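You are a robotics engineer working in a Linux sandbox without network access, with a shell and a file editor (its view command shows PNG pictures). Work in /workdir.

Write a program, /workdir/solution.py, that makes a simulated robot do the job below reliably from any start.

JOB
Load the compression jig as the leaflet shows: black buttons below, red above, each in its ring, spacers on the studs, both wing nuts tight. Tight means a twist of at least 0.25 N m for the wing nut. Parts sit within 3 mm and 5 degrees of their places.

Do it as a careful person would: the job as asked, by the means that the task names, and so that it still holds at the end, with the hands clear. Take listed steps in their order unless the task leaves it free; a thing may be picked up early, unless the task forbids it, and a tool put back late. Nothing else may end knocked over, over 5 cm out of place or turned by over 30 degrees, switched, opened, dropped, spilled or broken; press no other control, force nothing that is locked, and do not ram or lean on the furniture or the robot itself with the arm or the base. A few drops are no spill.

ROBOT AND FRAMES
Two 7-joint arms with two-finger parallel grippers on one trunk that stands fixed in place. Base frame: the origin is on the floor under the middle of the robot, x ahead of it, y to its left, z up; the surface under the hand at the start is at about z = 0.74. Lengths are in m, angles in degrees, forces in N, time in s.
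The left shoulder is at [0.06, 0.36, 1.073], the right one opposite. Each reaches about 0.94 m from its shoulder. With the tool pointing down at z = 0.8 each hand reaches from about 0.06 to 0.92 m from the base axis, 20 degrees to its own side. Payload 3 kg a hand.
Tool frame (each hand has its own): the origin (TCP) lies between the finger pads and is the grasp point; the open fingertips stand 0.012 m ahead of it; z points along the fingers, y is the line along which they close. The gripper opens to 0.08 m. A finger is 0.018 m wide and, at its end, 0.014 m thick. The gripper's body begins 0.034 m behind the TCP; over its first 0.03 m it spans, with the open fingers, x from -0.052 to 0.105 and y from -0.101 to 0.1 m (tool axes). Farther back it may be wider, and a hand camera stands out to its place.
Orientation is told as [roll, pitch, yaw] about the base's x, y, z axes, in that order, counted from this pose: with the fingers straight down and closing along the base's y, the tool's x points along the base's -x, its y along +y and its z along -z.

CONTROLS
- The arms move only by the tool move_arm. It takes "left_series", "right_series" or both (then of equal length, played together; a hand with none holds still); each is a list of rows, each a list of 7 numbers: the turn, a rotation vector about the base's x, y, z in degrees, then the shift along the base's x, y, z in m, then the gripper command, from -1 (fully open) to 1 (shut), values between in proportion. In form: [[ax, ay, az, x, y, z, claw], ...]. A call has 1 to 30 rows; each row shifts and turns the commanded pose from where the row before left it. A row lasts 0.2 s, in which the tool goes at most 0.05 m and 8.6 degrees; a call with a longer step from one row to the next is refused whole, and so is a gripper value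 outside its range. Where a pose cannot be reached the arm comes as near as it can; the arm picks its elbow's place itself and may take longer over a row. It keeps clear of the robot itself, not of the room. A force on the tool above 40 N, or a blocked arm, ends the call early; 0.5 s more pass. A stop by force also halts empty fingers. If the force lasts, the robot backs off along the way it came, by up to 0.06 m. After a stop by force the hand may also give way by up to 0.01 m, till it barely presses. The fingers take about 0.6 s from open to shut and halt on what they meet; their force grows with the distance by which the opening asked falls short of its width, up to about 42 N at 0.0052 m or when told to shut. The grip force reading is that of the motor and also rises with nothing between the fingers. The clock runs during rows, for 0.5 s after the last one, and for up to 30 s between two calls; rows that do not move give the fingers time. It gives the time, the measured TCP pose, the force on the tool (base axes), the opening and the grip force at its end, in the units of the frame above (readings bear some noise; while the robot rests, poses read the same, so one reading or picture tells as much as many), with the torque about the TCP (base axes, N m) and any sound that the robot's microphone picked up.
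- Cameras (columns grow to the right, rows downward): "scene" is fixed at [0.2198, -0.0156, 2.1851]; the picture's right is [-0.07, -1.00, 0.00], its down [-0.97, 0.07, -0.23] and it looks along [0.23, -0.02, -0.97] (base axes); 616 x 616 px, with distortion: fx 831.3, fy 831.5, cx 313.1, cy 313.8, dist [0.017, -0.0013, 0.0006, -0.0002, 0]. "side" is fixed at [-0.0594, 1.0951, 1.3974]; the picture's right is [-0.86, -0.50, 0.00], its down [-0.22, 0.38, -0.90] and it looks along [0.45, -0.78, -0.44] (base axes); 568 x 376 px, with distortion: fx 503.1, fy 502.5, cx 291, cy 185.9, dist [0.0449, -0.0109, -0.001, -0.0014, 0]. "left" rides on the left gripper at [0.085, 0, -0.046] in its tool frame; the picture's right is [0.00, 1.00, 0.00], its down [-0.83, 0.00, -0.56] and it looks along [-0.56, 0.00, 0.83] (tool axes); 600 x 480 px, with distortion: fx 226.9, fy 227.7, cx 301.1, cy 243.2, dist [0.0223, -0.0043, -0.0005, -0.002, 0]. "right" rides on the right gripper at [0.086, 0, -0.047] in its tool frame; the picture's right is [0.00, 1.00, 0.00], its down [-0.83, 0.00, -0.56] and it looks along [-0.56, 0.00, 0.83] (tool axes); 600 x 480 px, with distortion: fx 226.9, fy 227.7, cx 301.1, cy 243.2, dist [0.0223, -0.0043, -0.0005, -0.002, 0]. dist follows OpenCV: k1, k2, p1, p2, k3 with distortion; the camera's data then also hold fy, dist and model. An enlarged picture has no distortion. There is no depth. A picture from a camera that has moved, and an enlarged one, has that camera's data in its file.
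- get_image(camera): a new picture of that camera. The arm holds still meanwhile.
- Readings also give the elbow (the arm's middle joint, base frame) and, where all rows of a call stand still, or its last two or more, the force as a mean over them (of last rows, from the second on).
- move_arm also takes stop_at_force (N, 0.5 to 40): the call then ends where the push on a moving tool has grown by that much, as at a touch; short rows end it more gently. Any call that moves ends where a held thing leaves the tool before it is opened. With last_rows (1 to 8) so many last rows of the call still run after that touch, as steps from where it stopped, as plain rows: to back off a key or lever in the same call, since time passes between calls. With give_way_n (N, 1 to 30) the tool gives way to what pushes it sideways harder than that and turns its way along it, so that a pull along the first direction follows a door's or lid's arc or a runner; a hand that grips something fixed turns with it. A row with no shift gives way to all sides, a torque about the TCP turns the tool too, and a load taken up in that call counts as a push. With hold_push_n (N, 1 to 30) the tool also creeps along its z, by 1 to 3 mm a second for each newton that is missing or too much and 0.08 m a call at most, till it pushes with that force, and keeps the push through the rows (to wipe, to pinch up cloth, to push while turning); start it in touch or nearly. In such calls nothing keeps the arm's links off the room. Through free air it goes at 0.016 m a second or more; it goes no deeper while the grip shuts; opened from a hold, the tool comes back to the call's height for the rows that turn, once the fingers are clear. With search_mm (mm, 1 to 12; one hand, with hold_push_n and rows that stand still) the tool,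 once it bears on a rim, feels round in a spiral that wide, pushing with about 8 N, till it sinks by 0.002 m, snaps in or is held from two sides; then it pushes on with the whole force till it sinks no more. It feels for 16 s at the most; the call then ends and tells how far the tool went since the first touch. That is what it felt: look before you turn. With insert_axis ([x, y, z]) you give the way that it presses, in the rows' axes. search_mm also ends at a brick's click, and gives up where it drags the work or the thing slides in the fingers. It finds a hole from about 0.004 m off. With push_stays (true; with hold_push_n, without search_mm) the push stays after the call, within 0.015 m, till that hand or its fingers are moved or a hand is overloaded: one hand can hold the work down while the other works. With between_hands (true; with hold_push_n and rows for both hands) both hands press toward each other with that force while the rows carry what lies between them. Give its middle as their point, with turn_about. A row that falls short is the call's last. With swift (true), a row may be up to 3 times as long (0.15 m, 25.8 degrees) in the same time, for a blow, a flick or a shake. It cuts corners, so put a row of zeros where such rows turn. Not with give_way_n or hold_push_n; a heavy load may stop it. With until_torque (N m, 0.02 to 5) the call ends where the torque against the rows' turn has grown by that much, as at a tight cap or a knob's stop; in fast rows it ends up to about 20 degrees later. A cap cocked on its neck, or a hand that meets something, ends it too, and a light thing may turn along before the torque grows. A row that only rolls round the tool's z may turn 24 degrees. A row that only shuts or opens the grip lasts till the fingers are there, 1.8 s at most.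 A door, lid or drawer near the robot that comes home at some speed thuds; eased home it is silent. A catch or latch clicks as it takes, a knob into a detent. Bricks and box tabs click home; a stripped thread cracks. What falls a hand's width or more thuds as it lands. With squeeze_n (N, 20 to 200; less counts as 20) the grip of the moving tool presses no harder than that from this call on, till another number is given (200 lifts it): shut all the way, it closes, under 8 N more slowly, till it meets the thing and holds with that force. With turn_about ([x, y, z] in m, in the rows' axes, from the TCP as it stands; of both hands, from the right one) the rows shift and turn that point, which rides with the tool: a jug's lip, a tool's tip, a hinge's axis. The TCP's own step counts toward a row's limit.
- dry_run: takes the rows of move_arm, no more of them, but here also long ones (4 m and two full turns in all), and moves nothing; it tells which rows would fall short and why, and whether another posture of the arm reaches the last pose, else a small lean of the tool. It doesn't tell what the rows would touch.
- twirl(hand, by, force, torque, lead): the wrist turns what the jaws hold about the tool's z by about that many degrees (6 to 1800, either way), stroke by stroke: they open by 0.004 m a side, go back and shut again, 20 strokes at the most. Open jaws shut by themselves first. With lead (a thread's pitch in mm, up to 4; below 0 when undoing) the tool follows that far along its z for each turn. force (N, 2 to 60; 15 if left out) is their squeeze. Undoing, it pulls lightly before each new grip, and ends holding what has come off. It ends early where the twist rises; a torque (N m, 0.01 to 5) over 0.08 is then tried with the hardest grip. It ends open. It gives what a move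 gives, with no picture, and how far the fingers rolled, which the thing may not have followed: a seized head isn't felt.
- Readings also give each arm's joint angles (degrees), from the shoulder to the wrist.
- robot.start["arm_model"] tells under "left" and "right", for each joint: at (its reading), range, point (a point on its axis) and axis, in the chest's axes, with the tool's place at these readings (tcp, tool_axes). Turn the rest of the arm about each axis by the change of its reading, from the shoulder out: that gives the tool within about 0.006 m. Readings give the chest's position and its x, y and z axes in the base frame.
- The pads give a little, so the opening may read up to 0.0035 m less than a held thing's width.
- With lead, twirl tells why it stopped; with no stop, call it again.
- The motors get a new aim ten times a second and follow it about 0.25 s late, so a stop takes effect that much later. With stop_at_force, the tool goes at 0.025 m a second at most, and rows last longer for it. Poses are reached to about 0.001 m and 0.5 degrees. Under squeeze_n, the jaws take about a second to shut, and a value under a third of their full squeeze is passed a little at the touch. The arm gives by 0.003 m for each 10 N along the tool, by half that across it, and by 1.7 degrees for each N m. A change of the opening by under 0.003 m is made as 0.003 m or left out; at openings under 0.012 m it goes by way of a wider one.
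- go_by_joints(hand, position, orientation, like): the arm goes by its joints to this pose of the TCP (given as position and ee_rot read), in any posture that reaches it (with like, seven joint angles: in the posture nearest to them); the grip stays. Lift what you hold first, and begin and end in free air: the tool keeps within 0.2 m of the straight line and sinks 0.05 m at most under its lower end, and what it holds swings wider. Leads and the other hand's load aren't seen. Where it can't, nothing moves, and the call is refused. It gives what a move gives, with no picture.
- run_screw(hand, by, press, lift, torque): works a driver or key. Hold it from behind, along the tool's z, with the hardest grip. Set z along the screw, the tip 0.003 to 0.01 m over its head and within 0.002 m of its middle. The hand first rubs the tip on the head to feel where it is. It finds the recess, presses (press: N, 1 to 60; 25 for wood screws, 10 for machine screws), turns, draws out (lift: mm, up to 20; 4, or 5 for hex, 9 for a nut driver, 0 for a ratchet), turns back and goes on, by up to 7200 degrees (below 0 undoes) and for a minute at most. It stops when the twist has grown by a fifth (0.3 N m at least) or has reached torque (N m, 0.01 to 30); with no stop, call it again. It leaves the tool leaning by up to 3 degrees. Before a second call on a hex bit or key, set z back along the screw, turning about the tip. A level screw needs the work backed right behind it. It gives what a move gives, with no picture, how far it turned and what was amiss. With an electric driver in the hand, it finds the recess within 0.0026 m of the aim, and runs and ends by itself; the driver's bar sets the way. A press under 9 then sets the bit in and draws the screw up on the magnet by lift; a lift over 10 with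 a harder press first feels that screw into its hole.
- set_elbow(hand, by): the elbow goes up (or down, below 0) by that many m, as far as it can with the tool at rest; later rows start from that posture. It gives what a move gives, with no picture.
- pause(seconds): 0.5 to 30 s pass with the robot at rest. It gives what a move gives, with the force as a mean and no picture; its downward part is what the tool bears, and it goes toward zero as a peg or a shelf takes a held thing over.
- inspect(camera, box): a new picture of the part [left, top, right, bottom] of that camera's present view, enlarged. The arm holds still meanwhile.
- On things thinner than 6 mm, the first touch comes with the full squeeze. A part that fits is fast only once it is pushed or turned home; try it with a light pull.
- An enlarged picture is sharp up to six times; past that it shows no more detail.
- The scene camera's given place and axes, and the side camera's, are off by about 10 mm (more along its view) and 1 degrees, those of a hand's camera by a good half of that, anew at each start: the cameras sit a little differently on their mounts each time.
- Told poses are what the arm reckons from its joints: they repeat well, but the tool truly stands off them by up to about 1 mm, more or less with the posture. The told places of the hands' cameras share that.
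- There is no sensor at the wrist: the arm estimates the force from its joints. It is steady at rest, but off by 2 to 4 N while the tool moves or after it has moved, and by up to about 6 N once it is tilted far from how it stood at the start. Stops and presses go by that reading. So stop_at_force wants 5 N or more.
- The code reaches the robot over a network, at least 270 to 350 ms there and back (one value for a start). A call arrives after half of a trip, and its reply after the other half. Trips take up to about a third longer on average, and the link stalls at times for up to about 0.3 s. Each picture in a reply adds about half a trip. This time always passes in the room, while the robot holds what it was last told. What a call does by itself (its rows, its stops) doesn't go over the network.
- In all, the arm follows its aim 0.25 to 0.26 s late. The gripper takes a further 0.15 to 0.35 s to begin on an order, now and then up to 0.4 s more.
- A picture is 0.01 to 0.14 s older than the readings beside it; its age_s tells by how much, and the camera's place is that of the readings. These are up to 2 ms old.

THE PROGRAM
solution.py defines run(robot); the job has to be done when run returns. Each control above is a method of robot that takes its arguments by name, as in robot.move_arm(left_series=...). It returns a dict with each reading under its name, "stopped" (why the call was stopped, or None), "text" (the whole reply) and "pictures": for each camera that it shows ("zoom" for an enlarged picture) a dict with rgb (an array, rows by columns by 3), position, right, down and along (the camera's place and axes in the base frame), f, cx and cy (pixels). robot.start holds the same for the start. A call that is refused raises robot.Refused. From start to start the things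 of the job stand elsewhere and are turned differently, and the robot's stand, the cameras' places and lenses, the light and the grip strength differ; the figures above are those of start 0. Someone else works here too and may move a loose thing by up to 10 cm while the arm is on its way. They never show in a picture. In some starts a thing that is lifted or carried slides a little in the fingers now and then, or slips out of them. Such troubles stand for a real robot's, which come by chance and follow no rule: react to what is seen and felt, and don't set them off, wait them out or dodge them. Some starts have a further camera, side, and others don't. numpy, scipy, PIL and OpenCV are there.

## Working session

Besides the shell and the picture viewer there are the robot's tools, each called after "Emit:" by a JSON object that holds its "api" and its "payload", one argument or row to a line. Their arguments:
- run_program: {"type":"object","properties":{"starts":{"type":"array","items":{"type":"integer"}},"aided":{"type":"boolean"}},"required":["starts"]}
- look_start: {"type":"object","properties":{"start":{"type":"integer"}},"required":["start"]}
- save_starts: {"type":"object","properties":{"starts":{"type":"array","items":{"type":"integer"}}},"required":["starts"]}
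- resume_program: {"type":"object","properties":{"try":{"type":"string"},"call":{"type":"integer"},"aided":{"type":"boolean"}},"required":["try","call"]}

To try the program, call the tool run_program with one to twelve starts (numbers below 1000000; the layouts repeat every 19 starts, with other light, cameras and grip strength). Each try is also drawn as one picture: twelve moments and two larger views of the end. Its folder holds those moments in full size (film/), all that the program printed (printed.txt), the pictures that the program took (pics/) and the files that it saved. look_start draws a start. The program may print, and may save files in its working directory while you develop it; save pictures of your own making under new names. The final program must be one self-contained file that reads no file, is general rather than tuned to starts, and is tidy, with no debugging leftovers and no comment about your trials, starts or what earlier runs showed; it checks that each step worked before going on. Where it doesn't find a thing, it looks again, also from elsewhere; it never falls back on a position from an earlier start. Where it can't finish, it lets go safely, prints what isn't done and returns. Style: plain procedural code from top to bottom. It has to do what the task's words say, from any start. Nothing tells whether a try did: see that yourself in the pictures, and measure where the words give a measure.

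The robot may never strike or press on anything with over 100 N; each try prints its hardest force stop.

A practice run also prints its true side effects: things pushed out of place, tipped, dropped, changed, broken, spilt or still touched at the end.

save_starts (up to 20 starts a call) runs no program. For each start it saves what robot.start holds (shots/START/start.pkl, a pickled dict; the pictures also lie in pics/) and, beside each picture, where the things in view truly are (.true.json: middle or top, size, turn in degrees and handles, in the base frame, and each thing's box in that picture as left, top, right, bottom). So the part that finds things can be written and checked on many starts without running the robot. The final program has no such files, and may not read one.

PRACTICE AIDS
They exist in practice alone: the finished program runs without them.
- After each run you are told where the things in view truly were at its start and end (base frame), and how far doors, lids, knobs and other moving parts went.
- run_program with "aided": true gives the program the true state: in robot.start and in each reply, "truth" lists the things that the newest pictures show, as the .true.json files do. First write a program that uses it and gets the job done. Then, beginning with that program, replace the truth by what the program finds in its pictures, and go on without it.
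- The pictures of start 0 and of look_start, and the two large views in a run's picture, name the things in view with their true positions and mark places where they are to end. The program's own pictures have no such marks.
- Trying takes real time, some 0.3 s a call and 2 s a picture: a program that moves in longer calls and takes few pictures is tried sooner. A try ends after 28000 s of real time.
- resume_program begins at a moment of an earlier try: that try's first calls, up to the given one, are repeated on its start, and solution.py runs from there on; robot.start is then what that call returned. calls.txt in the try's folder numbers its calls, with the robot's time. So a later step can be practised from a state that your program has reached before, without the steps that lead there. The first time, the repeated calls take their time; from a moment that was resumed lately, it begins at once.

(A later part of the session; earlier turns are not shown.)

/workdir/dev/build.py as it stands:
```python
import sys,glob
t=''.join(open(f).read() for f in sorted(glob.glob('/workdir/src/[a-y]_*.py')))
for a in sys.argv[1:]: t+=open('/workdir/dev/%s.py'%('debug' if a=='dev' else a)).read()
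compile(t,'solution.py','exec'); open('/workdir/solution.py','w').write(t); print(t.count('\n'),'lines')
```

```bash
cd /workdir && python3 dev/build.py && for d in runs/056_*; do echo == $d; f=$(find $d -name log.txt); grep -E "button_offset|EVAL|gauge_nuts|ODDSTOP|fell short|FORCED|unwind|crept" $f | cut -c1-260 | head -50; done 2>&1 | head -190
```

```text
1677 lines
== runs/056_start101
  gauge_nuts  (seat(nut -66 <-66.6 -0.1 60.5|-0.0 -0.1 29.3>) seat(nut 66 <66.6 0.2 60.5|0.0 -0.2 -129.9>))  @349
  -> gauge_nuts (0.00263 0.00286)
crept_buttons   @461
  button_offset  seat(black 0 <0.7 -0.9 18.0|-0.0 -0.0 0.0>) ((<543.5 -58.6 739.8|-0.1 -0.1 101.9> v109) (<543.5 -58.7 739.7|-0.2 -0.0 102.2> v110) (<545.3 -57.9 739.9|-0.1 -0.1 102.3> v111) (<545.4 -58.1 740.1|-0.1 -0.0 102.0> v112)) -> 0.00141
  button_offset  seat(black -35 <-34.6 0.4 18.0|-0.0 0.0 0.0>) ((<543.5 -58.6 739.8|-0.1 -0.1 101.9> v109) (<543.5 -58.7 739.7|-0.2 -0.0 102.2> v110) (<545.3 -57.9 739.9|-0.1 -0.1 102.3> v111) (<545.4 -58.1 740.1|-0.1 -0.0 102.0> v112)) -> 0.0005
  button_offset  seat(black 35 <35.3 0.5 18.0|-0.0 -0.0 0.0>) ((<543.5 -58.6 739.8|-0.1 -0.1 101.9> v109) (<543.5 -58.7 739.7|-0.2 -0.0 102.2> v110) (<545.3 -57.9 739.9|-0.1 -0.1 102.3> v111) (<545.4 -58.1 740.1|-0.1 -0.0 102.0> v112)) -> 0.0005
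  button_offset  seat(red 0 <0.4 -0.0 38.5|-0.0 -0.0 -0.0>) ((<543.5 -58.6 739.8|-0.1 -0.1 101.9> v109) (<543.5 -58.7 739.7|-0.2 -0.0 102.2> v110) (<545.3 -57.9 739.9|-0.1 -0.1 102.3> v111) (<545.4 -58.1 740.1|-0.1 -0.0 102.0> v112)) -> 0.000791
  button_offset  seat(red -35 <-34.7 0.7 38.5|-0.0 -0.0 -0.0>) ((<543.5 -58.6 739.8|-0.1 -0.1 101.9> v109) (<543.5 -58.7 739.7|-0.2 -0.0 102.2> v110) (<545.3 -57.9 739.9|-0.1 -0.1 102.3> v111) (<545.4 -58.1 740.1|-0.1 -0.0 102.0> v112)) -> 0.000354
  button_offset  seat(red 35 <35.1 -0.1 38.5|-0.0 -0.0 -0.0>) ((<543.5 -58.6 739.8|-0.1 -0.1 101.9> v109) (<543.5 -58.7 739.7|-0.2 -0.0 102.2> v110) (<545.3 -57.9 739.9|-0.1 -0.1 102.3> v111) (<545.4 -58.1 740.1|-0.1 -0.0 102.0> v112)) -> 0.000901
-> crept_buttons ()
EVAL worst 1.6: 1.4 1.1 0.4 1.0 1.1 0.4 n-0.5 n-0.5
FORCED
  gauge_nuts  (seat(nut -66 <-66.6 -0.1 60.1|-0.0 0.1 -150.5>) seat(nut 66 <66.6 0.2 60.5|-0.0 0.2 59.5>))  @993
  -> gauge_nuts (0.00174 0.000917)
crept_buttons   @1076
  button_offset  seat(black 0 <0.7 -0.9 18.0|-0.0 -0.0 0.0>) ((<538.3 -61.4 739.6|-0.1 0.0 103.7> v204) (<538.3 -61.6 739.8|-0.2 0.0 103.8> v205) (<540.4 -60.8 740.0|-0.1 -0.1 103.8> v206) (<540.2 -61.1 739.9|-0.1 -0.1 103.7> v207)) -> 0.0016
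  button_offset  seat(black -35 <-34.6 0.4 18.0|-0.0 0.0 0.0>) ((<538.3 -61.4 739.6|-0.1 0.0 103.7> v204) (<538.3 -61.6 739.8|-0.2 0.0 103.8> v205) (<540.4 -60.8 740.0|-0.1 -0.1 103.8> v206) (<540.2 -61.1 739.9|-0.1 -0.1 103.7> v207)) -> 0.0005
  button_offset  seat(black 35 <35.3 0.5 18.0|-0.0 -0.0 0.0>) ((<538.3 -61.4 739.6|-0.1 0.0 103.7> v204) (<538.3 -61.6 739.8|-0.2 0.0 103.8> v205) (<540.4 -60.8 740.0|-0.1 -0.1 103.8> v206) (<540.2 -61.1 739.9|-0.1 -0.1 103.7> v207)) -> 0.000791
  button_offset  seat(red 0 <0.4 -0.3 38.5|-0.0 -0.0 -0.0>) ((<538.3 -61.4 739.6|-0.1 0.0 103.7> v204) (<538.3 -61.6 739.8|-0.2 0.0 103.8> v205) (<540.4 -60.8 740.0|-0.1 -0.1 103.8> v206) (<540.2 -61.1 739.9|-0.1 -0.1 103.7> v207)) -> 0.000901
  button_offset  seat(red -35 <-34.6 0.5 38.5|-0.0 -0.0 -0.0>) ((<538.3 -61.4 739.6|-0.1 0.0 103.7> v204) (<538.3 -61.6 739.8|-0.2 0.0 103.8> v205) (<540.4 -60.8 740.0|-0.1 -0.1 103.8> v206) (<540.2 -61.1 739.9|-0.1 -0.1 103.7> v207)) -> 0.000354
  button_offset  seat(red 35 <35.0 -0.4 38.5|-0.0 -0.0 -0.0>) ((<538.3 -61.4 739.6|-0.1 0.0 103.7> v204) (<538.3 -61.6 739.8|-0.2 0.0 103.8> v205) (<540.4 -60.8 740.0|-0.1 -0.1 103.8> v206) (<540.2 -61.1 739.9|-0.1 -0.1 103.7> v207)) -> 0.00112
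-> crept_buttons ()
EVAL worst 1.4: 1.4 1.2 1.1 1.0 0.5 0.5 n-0.5 n-0.5
EVAL worst 1.4: 1.4 1.2 1.1 1.0 0.5 0.5 n-0.5 n-0.5
== runs/056_start103
  gauge_nuts  (seat(nut -66 <-66.6 -0.1 60.2|-0.0 0.1 -121.1>) seat(nut 66 <66.6 0.0 60.5|0.0 -0.0 -153.4>))  @399
  -> gauge_nuts (0.000955 0.00267)
crept_buttons   @509
  button_offset  seat(black 0 <1.4 0.7 18.0|-0.0 -0.0 -0.0>) ((<684.1 69.5 739.9|0.1 -0.1 122.1> v120) (<683.8 69.4 739.7|-0.2 -0.0 121.6> v121) (<683.9 68.5 740.0|-0.0 -0.1 121.8> v122)) -> 0.00158
  button_offset  seat(black -35 <-34.6 0.2 18.0|-0.0 0.0 0.0>) ((<684.1 69.5 739.9|0.1 -0.1 122.1> v120) (<683.8 69.4 739.7|-0.2 -0.0 121.6> v121) (<683.9 68.5 740.0|-0.0 -0.1 121.8> v122)) -> 0.000559
  button_offset  seat(black 35 <35.1 0.7 18.0|-0.0 -0.0 0.0>) ((<684.1 69.5 739.9|0.1 -0.1 122.1> v120) (<683.8 69.4 739.7|-0.2 -0.0 121.6> v121) (<683.9 68.5 740.0|-0.0 -0.1 121.8> v122)) -> 0.0005
  button_offset  seat(red 0 <-1.2 0.0 38.5|-0.0 0.0 -0.0>) ((<684.1 69.5 739.9|0.1 -0.1 122.1> v120) (<683.8 69.4 739.7|-0.2 -0.0 121.6> v121) (<683.9 68.5 740.0|-0.0 -0.1 121.8> v122)) -> 0.000901
  button_offset  seat(red -35 <-35.1 0.5 38.5|-0.0 0.0 0.0>) ((<684.1 69.5 739.9|0.1 -0.1 122.1> v120) (<683.8 69.4 739.7|-0.2 -0.0 121.6> v121) (<683.9 68.5 740.0|-0.0 -0.1 121.8> v122)) -> 0.000354
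  button_offset  seat(red 35 <35.1 0.5 38.5|-0.0 -0.0 -0.0>) ((<684.1 69.5 739.9|0.1 -0.1 122.1> v120) (<683.8 69.4 739.7|-0.2 -0.0 121.6> v121) (<683.9 68.5 740.0|-0.0 -0.1 121.8> v122)) -> 0.001
-> crept_buttons ()
EVAL worst 1.7: 1.4 0.6 0.9 0.0 0.6 0.9 n-0.5 n-0.5
FORCED
  gauge_nuts  (seat(nut -66 <-66.7 -0.1 60.0|-0.0 0.1 -162.9>) seat(nut 66 <66.5 -0.0 60.0|0.0 0.1 -151.6>))  @1038
  -> gauge_nuts (0.00176 0.00133)
crept_buttons   @1124
  button_offset  seat(black 0 <1.4 0.7 18.0|-0.0 -0.0 -0.0>) ((<675.8 63.5 739.8|-0.0 -0.1 119.4> v217) (<675.6 63.0 739.6|-0.2 -0.1 119.0> v218) (<675.4 62.3 740.0|0.0 0.0 119.4> v219)) -> 0.00177
  button_offset  seat(black -35 <-34.6 0.2 18.0|-0.0 0.0 0.0>) ((<675.8 63.5 739.8|-0.0 -0.1 119.4> v217) (<675.6 63.0 739.6|-0.2 -0.1 119.0> v218) (<675.4 62.3 740.0|0.0 0.0 119.4> v219)) -> 0.00106
  button_offset  seat(black 35 <35.1 0.7 18.0|-0.0 -0.0 0.0>) ((<675.8 63.5 739.8|-0.0 -0.1 119.4> v217) (<675.6 63.0 739.6|-0.2 -0.1 119.0> v218) (<675.4 62.3 740.0|0.0 0.0 119.4> v219)) -> 0.00075
  button_offset  seat(red 0 <-0.1 -0.9 38.5|0.3 -0.2 -0.0>) ((<675.8 63.5 739.8|-0.0 -0.1 119.4> v217) (<675.6 63.0 739.6|-0.2 -0.1 119.0> v218) (<675.4 62.3 740.0|0.0 0.0 119.4> v219)) -> 0.00182
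  button_offset  seat(red -35 <-34.0 -0.4 38.3|0.5 -0.0 -0.0>) ((<675.8 63.5 739.8|-0.0 -0.1 119.4> v217) (<675.6 63.0 739.6|-0.2 -0.1 119.0> v218) (<675.4 62.3 740.0|0.0 0.0 119.4> v219)) -> 0.00152
  button_offset  seat(red 35 <36.3 -0.2 38.5|0.4 -0.1 -0.0>) ((<675.8 63.5 739.8|-0.0 -0.1 119.4> v217) (<675.6 63.0 739.6|-0.2 -0.1 119.0> v218) (<675.4 62.3 740.0|0.0 0.0 119.4> v219)) -> 0.0018
-> crept_buttons ()
EVAL worst 2.1: 1.4 0.4 1.2 2.0 1.4 1.2 n-0.5 n-0.5
EVAL worst 2.1: 1.4 0.4 1.2 2.0 1.4 1.2 n-0.5 n-0.5
== runs/056_start107
  gauge_nuts  (seat(nut -66 <-66.5 -0.0 60.2|0.0 0.0 -65.5>) seat(nut 66 <66.5 -0.0 60.1|-0.0 0.0 93.4>))  @417
  -> gauge_nuts (0.00176 0.00163)
crept_buttons   @530
  button_offset  seat(black 0 <-0.1 -0.6 18.0|0.0 -0.0 0.0>) ((<550.3 -127.4 739.9|-0.1 -0.0 40.9> v124) (<550.0 -127.3 740.0|-0.0 -0.0 41.4> v125) (<551.4 -128.8 739.8|-0.1 -0.0 41.3> v126) (<551.2 -128.7 740.1|-0.0 -0.0 41.7> v127)) -> 0.000559
  button_offset  seat(black -35 <-35.0 0.3 18.0|0.0 0.0 0.0>) ((<550.3 -127.4 739.9|-0.1 -0.0 40.9> v124) (<550.0 -127.3 740.0|-0.0 -0.0 41.4> v125) (<551.4 -128.8 739.8|-0.1 -0.0 41.3> v126) (<551.2 -128.7 740.1|-0.0 -0.0 41.7> v127)) -> 0.000559
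  button_offset  seat(black 35 <35.3 0.5 18.0|0.0 -0.0 0.0>) ((<550.3 -127.4 739.9|-0.1 -0.0 40.9> v124) (<550.0 -127.3 740.0|-0.0 -0.0 41.4> v125) (<551.4 -128.8 739.8|-0.1 -0.0 41.3> v126) (<551.2 -128.7 740.1|-0.0 -0.0 41.7> v127)) -> 0.000791
  button_offset  seat(red 0 <-0.4 -0.1 38.5|0.0 0.0 0.0>) ((<550.3 -127.4 739.9|-0.1 -0.0 40.9> v124) (<550.0 -127.3 740.0|-0.0 -0.0 41.4> v125) (<551.4 -128.8 739.8|-0.1 -0.0 41.3> v126) (<551.2 -128.7 740.1|-0.0 -0.0 41.7> v127)) -> 0.00025
  button_offset  seat(red -35 <-34.1 -0.8 38.5|0.0 -0.0 -0.0>) ((<550.3 -127.4 739.9|-0.1 -0.0 40.9> v124) (<550.0 -127.3 740.0|-0.0 -0.0 41.4> v125) (<551.4 -128.8 739.8|-0.1 -0.0 41.3> v126) (<551.2 -128.7 740.1|-0.0 -0.0 41.7> v127)) -> 0.00103
  button_offset  seat(red 35 <35.7 -1.2 38.5|0.0 -0.0 0.0>) ((<550.3 -127.4 739.9|-0.1 -0.0 40.9> v124) (<550.0 -127.3 740.0|-0.0 -0.0 41.4> v125) (<551.4 -128.8 739.8|-0.1 -0.0 41.3> v126) (<551.2 -128.7 740.1|-0.0 -0.0 41.7> v127)) -> 0.00177
-> crept_buttons ()
EVAL worst 1.8: 1.0 0.6 0.4 0.0 0.4 1.6 n-0.5 n-0.5
FORCED
  gauge_nuts  (seat(nut -66 <-66.5 0.0 60.3|0.0 0.0 -89.6>) seat(nut 66 <66.5 -0.0 59.8|-0.0 -0.0 87.1>))  @978
  -> gauge_nuts (0.0013 0.000804)
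    ODDSTOP @1193 t2486 stopped in row 8 (right hand): the force on the tool passed its limit at 40 N (the readings are from after the stop); the commanded pose is now the me [497.8 -171.8 815.0|-0.3 0.1 72.4] [450.3 600.5 1050.1|-0.3 -0.1 -13.5]
crept_buttons   @1236
  button_offset  seat(black 0 <-0.1 -0.6 18.0|0.0 -0.0 0.0>) ((<547.5 -128.9 740.1|-0.1 -0.0 40.1> v229) (<547.1 -129.1 740.2|0.0 0.0 40.3> v230) (<548.7 -130.1 739.8|-0.1 -0.1 40.2> v231) (<548.1 -130.4 740.2|0.1 0.1 39.8> v232)) -> 0.00382
  button_offset  seat(black -35 <-35.0 0.3 18.0|0.0 0.0 0.0>) ((<547.5 -128.9 740.1|-0.1 -0.0 40.1> v229) (<547.1 -129.1 740.2|0.0 0.0 40.3> v230) (<548.7 -130.1 739.8|-0.1 -0.1 40.2> v231) (<548.1 -130.4 740.2|0.1 0.1 39.8> v232)) -> 0.00195
  button_offset  seat(black 35 <35.3 0.5 18.0|0.0 -0.0 0.0>) ((<547.5 -128.9 740.1|-0.1 -0.0 40.1> v229) (<547.1 -129.1 740.2|0.0 0.0 40.3> v230) (<548.7 -130.1 739.8|-0.1 -0.1 40.2> v231) (<548.1 -130.4 740.2|0.1 0.1 39.8> v232)) -> 0.00075
  button_offset  seat(red 0 <-0.7 -0.2 38.3|0.3 0.5 0.0>) ((<547.5 -128.9 740.1|-0.1 -0.0 40.1> v229) (<547.1 -129.1 740.2|0.0 0.0 40.3> v230) (<548.7 -130.1 739.8|-0.1 -0.1 40.2> v231) (<548.1 -130.4 740.2|0.1 0.1 39.8> v232)) -> 0.00637
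  button_offset  seat(red -35 <-34.6 -0.4 38.1|0.2 0.2 0.0>) ((<547.5 -128.9 740.1|-0.1 -0.0 40.1> v229) (<547.1 -129.1 740.2|0.0 0.0 40.3> v230) (<548.7 -130.1 739.8|-0.1 -0.1 40.2> v231) (<548.1 -130.4 740.2|0.1 0.1 39.8> v232)) -> 0.00158
  button_offset  seat(red 35 <35.5 -1.5 38.1|0.2 0.0 0.0>) ((<547.5 -128.9 740.1|-0.1 -0.0 40.1> v229) (<547.1 -129.1 740.2|0.0 0.0 40.3> v230) (<548.7 -130.1 739.8|-0.1 -0.1 40.2> v231) (<548.1 -130.4 740.2|0.1 0.1 39.8> v232)) -> 0.0099
-> crept_buttons (seat(black 0 <-0.1 -0.6 18.0|0.0 -0.0 0.0>) seat(red 0 <-0.7 -0.2 38.3|0.3 0.5 0.0>) seat(red 35 <35.5 -1.5 38.1|0.2 0.0 0.0>))
EVAL worst 11.5: 3.6 1.7 0.5 5.1 1.7 11.5 n-1.5 n1.5
  gauge_nuts  (seat(nut -66 <-66.5 0.0 60.6|0.0 0.0 -88.1>) seat(nut 66 <66.5 -0.1 60.2|-0.0 -0.1 96.0>))  @1944
  -> gauge_nuts (0.00239 0.00167)
crept_buttons   @2057
  button_offset  seat(black 0 <-0.5 -0.0 18.0|0.0 0.0 0.0>) ((<548.0 -124.6 740.0|-0.1 0.0 39.5> v368) (<547.9 -124.7 739.6|-0.0 0.0 39.9> v369) (<549.4 -126.0 739.7|-0.1 -0.0 39.7> v370) (<548.9 -126.0 739.9|0.0 -0.0 40.1> v371)) -> 0.00025
  button_offset  seat(black -35 <-34.3 0.0 18.0|0.0 0.0 0.0>) ((<548.0 -124.6 740.0|-0.1 0.0 39.5> v368) (<547.9 -124.7 739.6|-0.0 0.0 39.9> v369) (<549.4 -126.0 739.7|-0.1 -0.0 39.7> v370) (<548.9 -126.0 739.9|0.0 -0.0 40.1> v371)) -> 0.00075
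  button_offset  seat(black 35 <35.4 0.3 18.0|0.0 0.0 0.0>) ((<548.0 -124.6 740.0|-0.1 0.0 39.5> v368) (<547.9 -124.7 739.6|-0.0 0.0 39.9> v369) (<549.4 -126.0 739.7|-0.1 -0.0 39.7> v370) (<548.9 -126.0 739.9|0.0 -0.0 40.1> v371)) -> 0.00075
  button_offset  seat(red 0 <0.2 0.3 38.5|-0.0 -0.0 -0.0>) ((<548.0 -124.6 740.0|-0.1 0.0 39.5> v368) (<547.9 -124.7 739.6|-0.0 0.0 39.9> v369) (<549.4 -126.0 739.7|-0.1 -0.0 39.7> v370) (<548.9 -126.0 739.9|0.0 -0.0 40.1> v371)) -> 0.00025
  button_offset  seat(red -35 <-34.7 0.8 38.5|-0.0 0.0 -0.0>) ((<548.0 -124.6 740.0|-0.1 0.0 39.5> v368) (<547.9 -124.7 739.6|-0.0 0.0 39.9> v369) (<549.4 -126.0 739.7|-0.1 -0.0 39.7> v370) (<548.9 -126.0 739.9|0.0 -0.0 40.1> v371)) -> 0.000354
  button_offset  seat(red 35 <35.3 -0.5 38.5|-0.0 -0.0 -0.0>) ((<548.0 -124.6 740.0|-0.1 0.0 39.5> v368) (<547.9 -124.7 739.6|-0.0 0.0 39.9> v369) (<549.4 -126.0 739.7|-0.1 -0.0 39.7> v370) (<548.9 -126.0 739.9|0.0 -0.0 40.1> v371)) -> 0.00075
-> crept_buttons ()
EVAL worst 1.4: 1.0 1.0 1.0 1.0 1.0 0.2 n-0.5 n-0.5
EVAL worst 1.4: 1.0 1.0 1.0 1.0 1.0 0.2 n-0.5 n-0.5
== runs/056_start110
  gauge_nuts  (seat(nut -66 <-66.6 -0.1 60.1|-0.1 -0.1 75.0>) seat(nut 66 <66.5 0.1 60.0|0.1 -0.0 -117.5>))  @506
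  -> gauge_nuts (-0.000342 0.00124)
crept_buttons   @570
  button_offset  seat(black 0 <0.6 -0.2 18.0|-0.0 -0.0 0.0>) ((<719.6 -1.0 740.0|-0.0 -0.2 91.8> v153) (<719.4 -1.2 739.8|-0.0 -0.1 91.7> v154)) -> 0.000901
  button_offset  seat(black -35 <-35.1 -0.1 18.0|-0.0 0.0 0.0>) ((<719.6 -1.0 740.0|-0.0 -0.2 91.8> v153) (<719.4 -1.2 739.8|-0.0 -0.1 91.7> v154)) -> 0.000559
  button_offset  seat(black 35 <35.0 0.5 18.0|-0.0 -0.0 0.0>) ((<719.6 -1.0 740.0|-0.0 -0.2 91.8> v153) (<719.4 -1.2 739.8|-0.0 -0.1 91.7> v154)) -> 0.000559
  button_offset  seat(red 0 <0.5 -0.4 38.5|-0.0 -0.0 0.0>) ((<719.6 -1.0 740.0|-0.0 -0.2 91.8> v153) (<719.4 -1.2 739.8|-0.0 -0.1 91.7> v154)) -> 0.00224
  button_offset  seat(red -35 <-35.1 1.2 38.5|-0.0 0.0 0.0>) ((<719.6 -1.0 740.0|-0.0 -0.2 91.8> v153) (<719.4 -1.2 739.8|-0.0 -0.1 91.7> v154)) -> 0.000559
  button_offset  seat(red 35 <35.2 -0.3 38.5|-0.0 -0.0 -0.0>) ((<719.6 -1.0 740.0|-0.0 -0.2 91.8> v153) (<719.4 -1.2 739.8|-0.0 -0.1 91.7> v154)) -> 0.00202
-> crept_buttons ()
EVAL worst 1.6: 0.0 0.8 0.2 1.4 0.2 0.2 n-0.5 n-0.5
FORCED
    move l [718.0 65.0 858.0|-0.1 -0.0 150.6] step=0.03-> the arm fell short off 0.3 5.4 -0.1|0.3 at [717.7 59.6 858.1|0.2 0.1 150.8] w32.0 F[-1.8, -2.4, 1.7] M-0.07
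  gauge_nuts  (seat(nut -66 <-66.5 0.0 60.6|0.0 -0.0 -130.0>) seat(nut 66 <66.5 0.1 60.3|-0.0 -0.0 -94.5>))  @1037
  -> gauge_nuts (0.00305 0.00279)
crept_buttons   @1147
  button_offset  seat(black 0 <0.6 -0.2 18.0|-0.0 -0.0 0.0>) ((<730.3 -6.2 739.8|-0.0 -0.0 85.3> v237) (<730.6 -6.6 739.8|-0.0 0.0 84.9> v238)) -> 0.000901
  button_offset  seat(black -35 <-35.1 -0.1 18.0|-0.0 0.0 0.0>) ((<730.3 -6.2 739.8|-0.0 -0.0 85.3> v237) (<730.6 -6.6 739.8|-0.0 0.0 84.9> v238)) -> 0.000354
  button_offset  seat(black 35 <35.0 0.5 18.0|-0.0 -0.0 0.0>) ((<730.3 -6.2 739.8|-0.0 -0.0 85.3> v237) (<730.6 -6.6 739.8|-0.0 0.0 84.9> v238)) -> 0.000901
  button_offset  seat(red 0 <0.8 -1.3 38.5|-0.0 -0.0 0.0>) ((<730.3 -6.2 739.8|-0.0 -0.0 85.3> v237) (<730.6 -6.6 739.8|-0.0 0.0 84.9> v238)) -> 0.00246
  button_offset  seat(red -35 <-34.9 0.2 38.5|-0.0 0.0 -0.0>) ((<730.3 -6.2 739.8|-0.0 -0.0 85.3> v237) (<730.6 -6.6 739.8|-0.0 0.0 84.9> v238)) -> 0.00075
  button_offset  seat(red 35 <35.5 -1.2 38.5|-0.0 -0.0 -0.0>) ((<730.3 -6.2 739.8|-0.0 -0.0 85.3> v237) (<730.6 -6.6 739.8|-0.0 0.0 84.9> v238)) -> 0.00224
-> crept_buttons ()
EVAL worst 2.4: 0.0 0.1 0.1 2.2 1.0 0.1 n-0.5 n-0.5
EVAL worst 2.4: 0.0 0.1 0.1 2.2 1.0 0.1 n-0.5 n-0.5
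== runs/056_start112
  gauge_nuts  (seat(nut -66 <-66.7 0.1 60.1|0.0 0.1 154.1>) seat(nut 66 <66.5 -0.0 59.9|0.0 0.0 -159.7>))  @409
  -> gauge_nuts (0.00089 0.000964)
crept_buttons   @530
  button_offset  seat(black 0 <-0.2 0.4 18.0|-0.0 -0.0 0.0>) ((<619.7 -68.8 739.9|0.1 -0.1 154.1> v116) (<619.8 -69.3 740.1|-0.1 -0.1 154.7> v117) (<617.0 -70.3 739.9|-0.2 0.0 154.0> v118) (<617.3 -70.6 739.7|-0.1 -0.1 154.3> v119)) -> 0.00025
  button_offset  seat(black -35 <-35.0 -0.1 18.0|-0.0 0.0 0.0>) ((<619.7 -68.8 739.9|0.1 -0.1 154.1> v116) (<619.8 -69.3 740.1|-0.1 -0.1 154.7> v117) (<617.0 -70.3 739.9|-0.2 0.0 154.0> v118) (<617.3 -70.6 739.7|-0.1 -0.1 154.3> v119)) -> 0.000354
  button_offset  seat(black 35 <34.9 -0.1 18.0|-0.0 -0.0 0.0>) ((<619.7 -68.8 739.9|0.1 -0.1 154.1> v116) (<619.8 -69.3 740.1|-0.1 -0.1 154.7> v117) (<617.0 -70.3 739.9|-0.2 0.0 154.0> v118) (<617.3 -70.6 739.7|-0.1 -0.1 154.3> v119)) -> 0.00025
  button_offset  seat(red 0 <-0.1 -0.1 38.5|-0.0 -0.0 0.0>) ((<619.7 -68.8 739.9|0.1 -0.1 154.1> v116) (<619.8 -69.3 740.1|-0.1 -0.1 154.7> v117) (<617.0 -70.3 739.9|-0.2 0.0 154.0> v118) (<617.3 -70.6 739.7|-0.1 -0.1 154.3> v119)) -> 0.000791
  button_offset  seat(red -35 <-35.0 -0.2 38.5|-0.0 0.0 0.0>) ((<619.7 -68.8 739.9|0.1 -0.1 154.1> v116) (<619.8 -69.3 740.1|-0.1 -0.1 154.7> v117) (<617.0 -70.3 739.9|-0.2 0.0 154.0> v118) (<617.3 -70.6 739.7|-0.1 -0.1 154.3> v119)) -> 0.00125
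  button_offset  seat(red 35 <35.2 -0.2 38.5|-0.0 -0.0 0.0>) ((<619.7 -68.8 739.9|0.1 -0.1 154.1> v116) (<619.8 -69.3 740.1|-0.1 -0.1 154.7> v117) (<617.0 -70.3 739.9|-0.2 0.0 154.0> v118) (<617.3 -70.6 739.7|-0.1 -0.1 154.3> v119)) -> 0.00125
-> crept_buttons ()
EVAL worst 1.6: 0.0 0.8 0.6 1.0 0.8 1.4 n-0.5 n-1.5
FORCED
  gauge_nuts  (seat(nut -66 <-66.6 0.0 60.4|0.0 -0.1 -23.6>) seat(nut 66 <66.6 0.1 60.3|0.0 -0.1 -162.4>))  @1049
  -> gauge_nuts (0.00158 0.00133)
crept_buttons   @1152
  button_offset  seat(black 0 <-0.2 0.4 18.0|-0.0 -0.0 0.0>) ((<615.2 -69.9 739.9|0.1 -0.1 151.5> v205) (<615.5 -70.6 739.8|-0.0 0.0 151.1> v206) (<612.4 -71.8 739.9|-0.1 0.0 151.3> v207) (<612.9 -71.6 739.8|-0.1 -0.1 151.2> v208)) -> 0.000354
  button_offset  seat(black -35 <-35.0 -0.1 18.0|-0.0 0.0 0.0>) ((<615.2 -69.9 739.9|0.1 -0.1 151.5> v205) (<615.5 -70.6 739.8|-0.0 0.0 151.1> v206) (<612.4 -71.8 739.9|-0.1 0.0 151.3> v207) (<612.9 -71.6 739.8|-0.1 -0.1 151.2> v208)) -> 0.000354
  button_offset  seat(black 35 <34.9 -0.1 18.0|-0.0 -0.0 0.0>) ((<615.2 -69.9 739.9|0.1 -0.1 151.5> v205) (<615.5 -70.6 739.8|-0.0 0.0 151.1> v206) (<612.4 -71.8 739.9|-0.1 0.0 151.3> v207) (<612.9 -71.6 739.8|-0.1 -0.1 151.2> v208)) -> 0.00025
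  button_offset  seat(red 0 <-0.0 -0.0 38.5|-0.0 0.0 0.0>) ((<615.2 -69.9 739.9|0.1 -0.1 151.5> v205) (<615.5 -70.6 739.8|-0.0 0.0 151.1> v206) (<612.4 -71.8 739.9|-0.1 0.0 151.3> v207) (<612.9 -71.6 739.8|-0.1 -0.1 151.2> v208)) -> 0.000559
  button_offset  seat(red -35 <-35.1 -0.4 38.5|-0.0 0.0 0.0>) ((<615.2 -69.9 739.9|0.1 -0.1 151.5> v205) (<615.5 -70.6 739.8|-0.0 0.0 151.1> v206) (<612.4 -71.8 739.9|-0.1 0.0 151.3> v207) (<612.9 -71.6 739.8|-0.1 -0.1 151.2> v208)) -> 0.0015
  button_offset  seat(red 35 <35.2 -0.6 38.5|-0.0 -0.0 0.0>) ((<615.2 -69.9 739.9|0.1 -0.1 151.5> v205) (<615.5 -70.6 739.8|-0.0 0.0 151.1> v206) (<612.4 -71.8 739.9|-0.1 0.0 151.3> v207) (<612.9 -71.6 739.8|-0.1 -0.1 151.2> v208)) -> 0.00168
-> crept_buttons ()
EVAL worst 1.5: 0.0 0.6 0.4 0.0 1.1 1.0 n-0.5 n-0.5
EVAL worst 1.5: 0.0 0.6 0.4 0.0 1.1 1.0 n-0.5 n-0.5
== runs/056_start118
  gauge_nuts  (seat(nut -66 <-66.5 0.1 60.4|0.0 -0.1 -123.7>) seat(nut 66 <66.6 0.2 60.4|-0.1 0.1 68.0>))  @373
  -> gauge_nuts (0.00317 0.00234)
crept_buttons   @508
  button_offset  seat(black 0 <0.6 0.1 18.0|-0.0 0.0 -0.0>) ((<515.1 -0.4 739.8|0.1 0.1 89.6> v121) (<515.6 -1.0 739.9|0.0 -0.0 89.3> v122) (<517.2 -0.2 739.9|-0.1 0.1 90.3> v123) (<517.4 -0.8 740.0|-0.1 0.1 90.0> v124)) -> 0.0005
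  button_offset  seat(black -35 <-34.7 -0.1 18.0|-0.0 0.0 -0.0>) ((<515.1 -0.4 739.8|0.1 0.1 89.6> v121) (<515.6 -1.0 739.9|0.0 -0.0 89.3> v122) (<517.2 -0.2 739.9|-0.1 0.1 90.3> v123) (<517.4 -0.8 740.0|-0.1 0.1 90.0> v124)) -> 0.00025
  button_offset  seat(black 35 <35.0 -0.1 18.0|-0.0 -0.0 0.0>) ((<515.1 -0.4 739.8|0.1 0.1 89.6> v121) (<515.6 -1.0 739.9|0.0 -0.0 89.3> v122) (<517.2 -0.2 739.9|-0.1 0.1 90.3> v123) (<517.4 -0.8 740.0|-0.1 0.1 90.0> v124)) -> 0.00025
  button_offset  seat(red 0 <0.1 -0.4 38.5|-0.0 -0.0 -0.0>) ((<515.1 -0.4 739.8|0.1 0.1 89.6> v121) (<515.6 -1.0 739.9|0.0 -0.0 89.3> v122) (<517.2 -0.2 739.9|-0.1 0.1 90.3> v123) (<517.4 -0.8 740.0|-0.1 0.1 90.0> v124)) -> 0.00125
  button_offset  seat(red -35 <-35.3 -0.1 38.5|-0.0 0.0 -0.0>) ((<515.1 -0.4 739.8|0.1 0.1 89.6> v121) (<515.6 -1.0 739.9|0.0 -0.0 89.3> v122) (<517.2 -0.2 739.9|-0.1 0.1 90.3> v123) (<517.4 -0.8 740.0|-0.1 0.1 90.0> v124)) -> 0.00112
  button_offset  seat(red 35 <35.2 0.0 38.5|-0.0 -0.0 -0.0>) ((<515.1 -0.4 739.8|0.1 0.1 89.6> v121) (<515.6 -1.0 739.9|0.0 -0.0 89.3> v122) (<517.2 -0.2 739.9|-0.1 0.1 90.3> v123) (<517.4 -0.8 740.0|-0.1 0.1 90.0> v124)) -> 0.00177
-> crept_buttons ()
EVAL worst 1.5: 0.0 1.0 0.0 1.0 1.0 1.0 n-0.5 n-0.5
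FORCED
    move r [503.1 62.6 856.7|0.1 0.1 -28.5] step=0.03-> the arm fell short off -2.2 5.2 -0.3|0.3 at [505.3 57.4 857.0|-0.2 0.1 -28.5] w32.3 F[0.7, -0.4, 0.5] M0.05
    move r [504.9 59.8 855.3|0.1 -0.0 -18.7] step=0.03-> the arm fell short off -2.1 5.3 0.1|0.3 at [507.0 54.5 855.2|-0.2 -0.2 -18.9] w32.0 F[0.7, -0.2, 0.2] M0.01 DRIFT 30 [94.3, 45.8, -55.9, 110.9, 49.1, 51.4, 31.4]
  gauge_nuts  (seat(nut -66 <-66.5 0.1 60.5|0.0 -0.0 -127.0>) seat(nut 66 <66.5 0.1 57.6|0.0 -0.1 -87.5>))  @1078
  -> gauge_nuts (0.00227 -0.000328)
crept_buttons   @1141
  button_offset  seat(black 0 <0.6 0.1 18.0|-0.0 0.0 -0.0>) ((<510.7 -9.0 739.9|-0.0 0.1 94.0> v222) (<510.8 -9.4 740.0|0.0 0.2 95.1> v223) (<512.8 -8.5 739.9|-0.1 0.2 94.4> v224) (<512.9 -8.9 740.1|-0.1 0.1 94.5> v225)) -> 0.000791
  button_offset  seat(black -35 <-34.7 -0.1 18.0|-0.0 0.0 -0.0>) ((<510.7 -9.0 739.9|-0.0 0.1 94.0> v222) (<510.8 -9.4 740.0|0.0 0.2 95.1> v223) (<512.8 -8.5 739.9|-0.1 0.2 94.4> v224) (<512.9 -8.9 740.1|-0.1 0.1 94.5> v225)) -> 0.000901
  button_offset  seat(black 35 <35.0 -0.1 18.0|-0.0 -0.0 0.0>) ((<510.7 -9.0 739.9|-0.0 0.1 94.0> v222) (<510.8 -9.4 740.0|0.0 0.2 95.1> v223) (<512.8 -8.5 739.9|-0.1 0.2 94.4> v224) (<512.9 -8.9 740.1|-0.1 0.1 94.5> v225)) -> 0.000559
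  button_offset  seat(red 0 <0.7 -0.5 38.5|-0.0 -0.0 -0.0>) ((<510.7 -9.0 739.9|-0.0 0.1 94.0> v222) (<510.8 -9.4 740.0|0.0 0.2 95.1> v223) (<512.8 -8.5 739.9|-0.1 0.2 94.4> v224) (<512.9 -8.9 740.1|-0.1 0.1 94.5> v225)) -> 0.00112
  button_offset  seat(red -35 <-34.8 0.5 38.5|-0.0 0.0 -0.0>) ((<510.7 -9.0 739.9|-0.0 0.1 94.0> v222) (<510.8 -9.4 740.0|0.0 0.2 95.1> v223) (<512.8 -8.5 739.9|-0.1 0.2 94.4> v224) (<512.9 -8.9 740.1|-0.1 0.1 94.5> v225)) -> 0.000559
  button_offset  seat(red 35 <36.2 0.6 38.5|-0.0 -0.0 -0.0>) ((<510.7 -9.0 739.9|-0.0 0.1 94.0> v222) (<510.8 -9.4 740.0|0.0 0.2 95.1> v223) (<512.8 -8.5 739.9|-0.1 0.2 94.4> v224) (<512.9 -8.9 740.1|-0.1 0.1 94.5> v225)) -> 0.00125
-> crept_buttons ()
EVAL worst 2.1: 1.0 1.6 1.0 1.0 1.9 1.0 n-1.5 n0.5
EVAL worst 2.1: 1.0 1.6 1.0 1.0 1.9 1.0 n-1.5 n0.5
== runs/056_start120
      ODDSTOP @183 t356 stopped in row 7 (left hand): the held thing left the tool; the commanded pose is now the measured one [449.7 -599.8 1050.3|0.0 0.1 13.4] [522.0 -130.5 855.3|0.2 -0.5 -86.9]
  gauge_nuts  (seat(nut -66 <-66.5 0.0 60.3|0.0 0.0 -149.9>) seat(nut 66 <66.6 0.1 60.4|-0.0 0.1 45.4>))  @414
  -> gauge_nuts (0.00294 0.00201)
crept_buttons   @535
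  button_offset  seat(black 0 <0.1 0.2 18.0|-0.0 0.0 0.0>) ((<547.9 -57.3 739.5|-0.2 0.1 102.9> v133) (<548.3 -57.5 739.8|-0.1 -0.1 102.9> v134) (<550.2 -56.7 739.8|0.0 0.0 103.0> v135) (<550.1 -57.3 740.0|-0.1 0.0 103.1> v136)) -> 0.000354
  button_offset  seat(black -35 <-34.7 -1.0 18.0|-0.0 0.0 0.0>) ((<547.9 -57.3 739.5|-0.2 0.1 102.9> v133) (<548.3 -57.5 739.8|-0.1 -0.1 102.9> v134) (<550.2 -56.7 739.8|0.0 0.0 103.0> v135) (<550.1 -57.3 740.0|-0.1 0.0 103.1> v136)) -> 0.00103
  button_offset  seat(black 35 <35.2 -0.3 18.0|-0.0 -0.0 0.0>) ((<547.9 -57.3 739.5|-0.2 0.1 102.9> v133) (<548.3 -57.5 739.8|-0.1 -0.1 102.9> v134) (<550.2 -56.7 739.8|0.0 0.0 103.0> v135) (<550.1 -57.3 740.0|-0.1 0.0 103.1> v136)) -> 0.000901
  button_offset  seat(red 0 <0.9 0.0 38.5|-0.6 0.0 -0.0>) ((<547.9 -57.3 739.5|-0.2 0.1 102.9> v133) (<548.3 -57.5 739.8|-0.1 -0.1 102.9> v134) (<550.2 -56.7 739.8|0.0 0.0 103.0> v135) (<550.1 -57.3 740.0|-0.1 0.0 103.1> v136)) -> 0.000559
  button_offset  seat(red -35 <-33.9 1.0 38.3|-0.4 0.2 -0.0>) ((<547.9 -57.3 739.5|-0.2 0.1 102.9> v133) (<548.3 -57.5 739.8|-0.1 -0.1 102.9> v134) (<550.2 -56.7 739.8|0.0 0.0 103.0> v135) (<550.1 -57.3 740.0|-0.1 0.0 103.1> v136)) -> 0.000901
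  button_offset  seat(red 35 <35.7 0.6 38.2|-0.3 -0.3 0.0>) ((<547.9 -57.3 739.5|-0.2 0.1 102.9> v133) (<548.3 -57.5 739.8|-0.1 -0.1 102.9> v134) (<550.2 -56.7 739.8|0.0 0.0 103.0> v135) (<550.1 -57.3 740.0|-0.1 0.0 103.1> v136)) -> 0.000791
-> crept_buttons ()
EVAL worst 1.7: 0.0 0.9 1.1 0.0 0.2 0.9 n-0.5 n-0.5
FORCED
  gauge_nuts  (seat(nut -66 <-66.5 -0.0 60.6|-0.0 -0.0 24.6>) seat(nut 66 <66.6 -0.2 60.6|0.2 -0.0 38.1>))  @1045
  -> gauge_nuts (0.00257 0.00186)
crept_buttons   @1161
  button_offset  seat(black 0 <0.1 0.2 18.0|-0.0 0.0 0.0>) ((<546.1 -60.1 739.8|-0.2 0.0 107.6> v233) (<546.5 -60.6 739.7|-0.2 0.1 107.9> v234) (<548.2 -59.6 740.0|0.0 -0.0 107.7> v235) (<548.2 -60.0 739.7|-0.0 -0.0 107.8> v236)) -> 0.000559
  button_offset  seat(black -35 <-34.7 -1.0 18.0|-0.0 0.0 0.0>) ((<546.1 -60.1 739.8|-0.2 0.0 107.6> v233) (<546.5 -60.6 739.7|-0.2 0.1 107.9> v234) (<548.2 -59.6 740.0|0.0 -0.0 107.7> v235) (<548.2 -60.0 739.7|-0.0 -0.0 107.8> v236)) -> 0.00152
  button_offset  seat(black 35 <35.2 -0.3 18.0|-0.0 -0.0 0.0>) ((<546.1 -60.1 739.8|-0.2 0.0 107.6> v233) (<546.5 -60.6 739.7|-0.2 0.1 107.9> v234) (<548.2 -59.6 740.0|0.0 -0.0 107.7> v235) (<548.2 -60.0 739.7|-0.0 -0.0 107.8> v236)) -> 0.000559
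  button_offset  seat(red 0 <0.7 -0.0 38.5|-0.0 -0.0 -0.0>) ((<546.1 -60.1 739.8|-0.2 0.0 107.6> v233) (<546.5 -60.6 739.7|-0.2 0.1 107.9> v234) (<548.2 -59.6 740.0|0.0 -0.0 107.7> v235) (<548.2 -60.0 739.7|-0.0 -0.0 107.8> v236)) -> 0.00125
  button_offset  seat(red -35 <-33.9 1.0 38.5|-0.0 -0.0 -0.0>) ((<546.1 -60.1 739.8|-0.2 0.0 107.6> v233) (<546.5 -60.6 739.7|-0.2 0.1 107.9> v234) (<548.2 -59.6 740.0|0.0 -0.0 107.7> v235) (<548.2 -60.0 739.7|-0.0 -0.0 107.8> v236)) -> 0.000559
  button_offset  seat(red 35 <35.3 0.5 38.5|-0.0 -0.0 -0.0>) ((<546.1 -60.1 739.8|-0.2 0.0 107.6> v233) (<546.5 -60.6 739.7|-0.2 0.1 107.9> v234) (<548.2 -59.6 740.0|0.0 -0.0 107.7> v235) (<548.2 -60.0 739.7|-0.0 -0.0 107.8> v236)) -> 0.000559
-> crept_buttons ()
EVAL worst 1.5: 0.0 1.1 1.2 0.0 0.3 0.9 n-0.5 n-0.5
```

```bash
cd /workdir && f=$(find runs/056_start107 -name log.txt); n=$(grep -n "gauge_nuts  " $f | sed -n 2p | cut -d: -f1); sed -n "$((n-5)),$((n+420))p" $f | grep -E "stroke|ODD|spin|run_nut|tighten" | cut -c1-230 | head -110
```

```text
-> run_nut_down None
tighten   @978
  stroke  seat(nut -66 <-66.5 0.0 60.5|0.0 0.0 -89.6>) 180 20  @993
    spin  right [0.4994, -0.1713, 0.815] 180 20 -> False at [499.0 -172.6 814.1|-0.2 0.1 -71.1] w16.1 F[-2.3, -2.1, -0.2] M0.1
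  -> stroke (180 False)
  stroke  seat(nut 66 <66.5 0.0 63.8|-0.0 -0.0 95.3>) 180 20  @1001
    spin  right [0.6003, -0.0835, 0.8183] 180 20 -> False at [600.2 -84.3 817.4|0.0 -0.1 -66.1] w16.1 F[-2.8, -3.2, 1.2] M0.03
  -> stroke (180 False)
  stroke  seat(nut -66 <-66.5 0.0 59.9|-0.0 -0.0 90.0>) 180 20  @1009
    spin  right [0.4996, -0.1715, 0.8145] 180 20 -> False at [498.9 -172.4 813.0|0.0 0.1 -71.4] w16.1 F[-2.5, -5.4, 1.1] M0.09
  -> stroke (180 False)
  stroke  seat(nut 66 <66.7 -0.0 63.4|-0.1 0.1 -86.1>) 80.3 10  @1019
    spin  right [0.5991, -0.0842, 0.8179] 80.3 10 -> False at [600.0 -84.1 818.3|0.0 -0.2 32.1] w16.1 F[5.8, 1.6, 1.7] M0.16
  -> stroke (80.3 False)
  stroke  seat(nut -66 <-66.5 -0.0 59.4|0.0 0.1 -89.7>) 70.2 10  @1027
    spin  right [0.4993, -0.1715, 0.8145] 70.2 10 -> False at [499.2 -172.0 814.0|-0.1 0.1 38.6] w16.1 F[-2.3, -3.9, 0.0] M0.23
  -> stroke (70.2 False)
  stroke  seat(nut 66 <66.6 0.0 63.8|0.0 -0.1 -164.1>) 72.2 10  @1036
    spin  right [0.5993, -0.0847, 0.8183] 72.2 10 -> False at [599.5 -83.7 818.2|0.1 0.0 -38.1] w16.1 F[1.4, 2.4, -0.3] M0.06
  -> stroke (72.3 False)
  stroke  seat(nut -66 <-66.6 -0.0 59.5|0.0 0.1 -160.4>) 70 10  @1044
    spin  right [0.4993, -0.1718, 0.8145] 70 10 -> False at [499.5 -172.5 814.6|0.0 0.2 -32.3] w16.1 F[2.0, -4.6, 0.7] M0.09
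  -> stroke (70 False)
  stroke  seat(nut 66 <66.6 -0.1 63.8|-0.0 -0.1 122.8>) 70 10  @1052
    spin  right [0.5993, -0.0847, 0.8183] 70 10 -> False at [599.9 -84.1 818.3|-0.2 -0.3 71.0] w16.1 F[2.5, 1.9, 0.7] M0.11
  -> stroke (70 False)
  stroke  seat(nut -66 <-66.6 0.1 59.1|-0.0 0.0 130.2>) 71 10  @1060
    spin  right [0.4993, -0.1713, 0.8145] 71 10 -> False at [498.9 -172.5 814.5|0.1 0.1 77.6] w16.1 F[-0.6, -7.5, 1.3] M0.14
  -> stroke (71 False)
  stroke  seat(nut 66 <66.5 0.1 63.3|-0.0 0.0 54.5>) 71.7 10  @1068
    spin  right [0.5996, -0.0854, 0.8178] 71.7 10 -> False at [599.2 -84.4 817.4|0.1 0.2 1.1] w16.1 F[-0.7, 0.7, 1.3] M0.17
  -> stroke (71.7 False)
  stroke  seat(nut -66 <-66.5 0.0 58.1|-0.1 0.0 59.1>) 70 10  @1076
    spin  right [0.5003, -0.1718, 0.8145] 70 10 -> False at [500.1 -172.5 813.8|-0.1 0.1 7.4] w16.1 F[-0.9, -3.1, 1.4] M0.05
  -> stroke (70 False)
  stroke  seat(nut 66 <66.6 -0.0 62.6|0.0 -0.1 158.0>) 70 10  @1084
    spin  right [0.599, -0.0848, 0.8171] 70 10 -> False at [599.7 -83.6 817.1|0.1 -0.2 106.3] w16.1 F[2.0, 0.6, 0.3] M0.15
  -> stroke (70.2 False)
  stroke  seat(nut -66 <-66.7 0.0 58.6|0.0 -0.2 -11.0>) 74.8 10  @1092
    spin  right [0.4996, -0.1716, 0.8145] 74.8 10 -> False at [499.3 -173.4 814.1|0.2 0.1 112.3] w16.1 F[-0.6, -3.2, 1.2] M0.18
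  -> stroke (74.7 False)
  stroke  seat(nut 66 <66.5 -0.0 62.2|-0.0 -0.0 90.2>) 72.4 10  @1100
    spin  right [0.5999, -0.0841, 0.8167] 72.4 10 -> False at [600.1 -84.3 816.9|0.0 -0.1 36.7] w16.1 F[0.6, -2.1, 2.6] M0.07
  -> stroke (72.4 False)
  stroke  seat(nut -66 <-66.5 0.0 58.0|0.0 0.0 -85.7>) 70.1 10  @1108
    spin  right [0.4994, -0.172, 0.8145] 70.1 10 -> False at [499.0 -172.5 813.5|0.0 0.3 43.1] w16.1 F[-1.7, -3.8, 1.9] M0.06
  -> stroke (70 False)
  stroke  seat(nut 66 <66.6 0.0 62.9|-0.0 0.1 20.5>) 72.7 10  @1117
    spin  right [0.5994, -0.0848, 0.8174] 72.7 10 -> False at [599.5 -84.4 817.1|0.0 -0.1 -33.6] w16.1 F[0.5, 0.5, 2.1] M0.08
  -> stroke (72.7 False)
  stroke  seat(nut -66 <-66.6 -0.0 58.4|0.0 0.1 -156.7>) 70 10  @1125
    spin  right [0.4993, -0.1721, 0.8145] 70 10 -> False at [499.8 -172.9 814.1|-0.1 0.0 -28.4] w16.1 F[-0.9, -4.2, 2.0] M0.11
  -> stroke (70 False)
  stroke  seat(nut 66 <66.6 -0.1 62.5|0.0 0.1 -53.5>) 70 10  @1133
    spin  right [0.5991, -0.0848, 0.817] 70 10 -> False at [600.2 -83.4 817.0|0.1 -0.1 75.0] w16.1 F[1.7, 4.0, -0.4] M-0.01
  -> stroke (70.1 False)
  stroke  seat(nut -66 <-66.6 0.1 57.8|-0.0 0.1 134.6>) 71.7 10  @1141
    spin  right [0.4992, -0.1718, 0.8145] 71.7 10 -> False at [498.8 -171.9 814.2|0.1 -0.1 81.3] w16.1 F[-0.1, -2.1, 0.5] M0.01
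  -> stroke (71.7 False)
  stroke  seat(nut 66 <66.5 0.1 61.8|0.0 -0.1 -120.9>) 72.7 10  @1149
    spin  right [0.6, -0.0859, 0.8163] 72.7 10 -> False at [598.6 -84.6 816.0|0.0 0.3 4.7] w16.1 F[-5.5, 0.2, 1.2] M0.08
  -> stroke (72.8 False)
  stroke  seat(nut -66 <-66.5 -0.0 57.0|-0.0 -0.0 62.6>) 70 10  @1157
    spin  right [0.4997, -0.172, 0.8145] 70 10 -> False at [499.6 -172.6 814.2|0.0 0.1 11.1] w16.1 F[0.0, -4.0, 1.5] M0.14
  -> stroke (70 False)
  stroke  seat(nut 66 <66.5 0.0 60.5|-0.0 -0.0 -22.0>) 70 10  @1165
    spin  right [0.5986, -0.0846, 0.815] 70 10 -> False at [599.2 -83.2 814.7|-0.1 -0.1 106.4] w16.4 F[1.5, 0.5, 0.4] M0.06
  -> stroke (70.2 False)
  stroke  seat(nut -66 <-66.5 0.0 57.5|0.0 0.0 -7.0>) 78.7 10  @1173
    spin  right [0.4986, -0.1719, 0.8145] 78.7 10 -> False at [498.6 -172.6 814.6|0.1 -0.1 113.1] w17.2 F[3.3, -3.1, 0.7] M0.06
  -> stroke (78.6 False)
  stroke  seat(nut 66 <66.5 0.1 60.7|0.1 -0.1 -85.5>) 76.6 10  @1181
    spin  right [0.5997, -0.0844, 0.8152] 76.6 10 -> False at [600.1 -84.2 814.7|0.1 -0.1 36.6] w16.1 F[0.8, -0.7, 1.1] M0.1
  -> stroke (76.6 False)
  stroke  seat(nut -66 <-66.5 0.1 56.7|0.0 -0.1 -66.4>) 89.2 10  @1189
    ODDSTOP @1193 t2486 stopped in row 8 (right hand): the force on the tool passed its limit at 40 N (the readings are from after the stop); the commanded pose is now the me [497.8 -171.8 815.0|-0.3 0.1 72.4] [450.3 600.5 1050.1|
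    spin  right [0.4993, -0.1716, 0.8145] 89.2 10 -> False at [497.8 -171.8 815.0|-0.3 0.1 72.4] w16.6 F[3.7, -1.7, -3.3] M0.1
  -> stroke (60.1 False)
  stroke  seat(nut 66 <66.7 0.1 61.0|0.0 -0.2 -160.0>) 70 10  @1198
    spin  right [0.5986, -0.0858, 0.8155] 70 10 -> False at [598.8 -85.1 815.8|0.1 0.2 -32.2] w16.4 F[-0.2, 0.5, 0.6] M0.16
  -> stroke (70.1 False)
  stroke  seat(nut -66 <-66.5 0.0 56.5|0.0 -0.0 -88.0>) 136 10  @1206
    spin  right [0.4985, -0.172, 0.8145] 136 10 -> True at [497.2 -172.0 814.3|0.1 -0.1 70.7] w16.6 F[-0.8, 0.0, 1.5] M0.25
  -> stroke (39.2 True)
  stroke  seat(nut 66 <66.6 -0.1 61.0|-0.1 -0.1 140.3>) 70 10  @1214
    spin  right [0.5985, -0.0866, 0.8155] 70 10 -> False at [599.0 -86.1 815.5|0.0 0.0 87.7] w17.2 F[-0.4, -0.3, 6.6] M0.32
  -> stroke (70 False)
  stroke  seat(nut 66 <66.5 -0.0 61.0|-0.0 -0.0 82.8>) 70 10  @1222
    spin  right [0.5988, -0.0866, 0.8155] 70 10 -> False at [599.0 -86.9 815.0|0.3 0.2 30.9] w17.2 F[0.6, -2.3, 2.7] M0.25
  -> stroke (69.9 False)
  stroke  seat(nut 66 <66.6 0.0 60.8|0.0 0.0 28.4>) 70 10  @1230
    spin  right [0.5987, -0.0869, 0.8153] 70 10 -> True at [598.7 -86.9 815.4|0.1 -0.1 9.1] w17.7 F[0.2, -0.9, 2.7] M0.61
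  -> stroke (36.8 True)
-> tighten None
```

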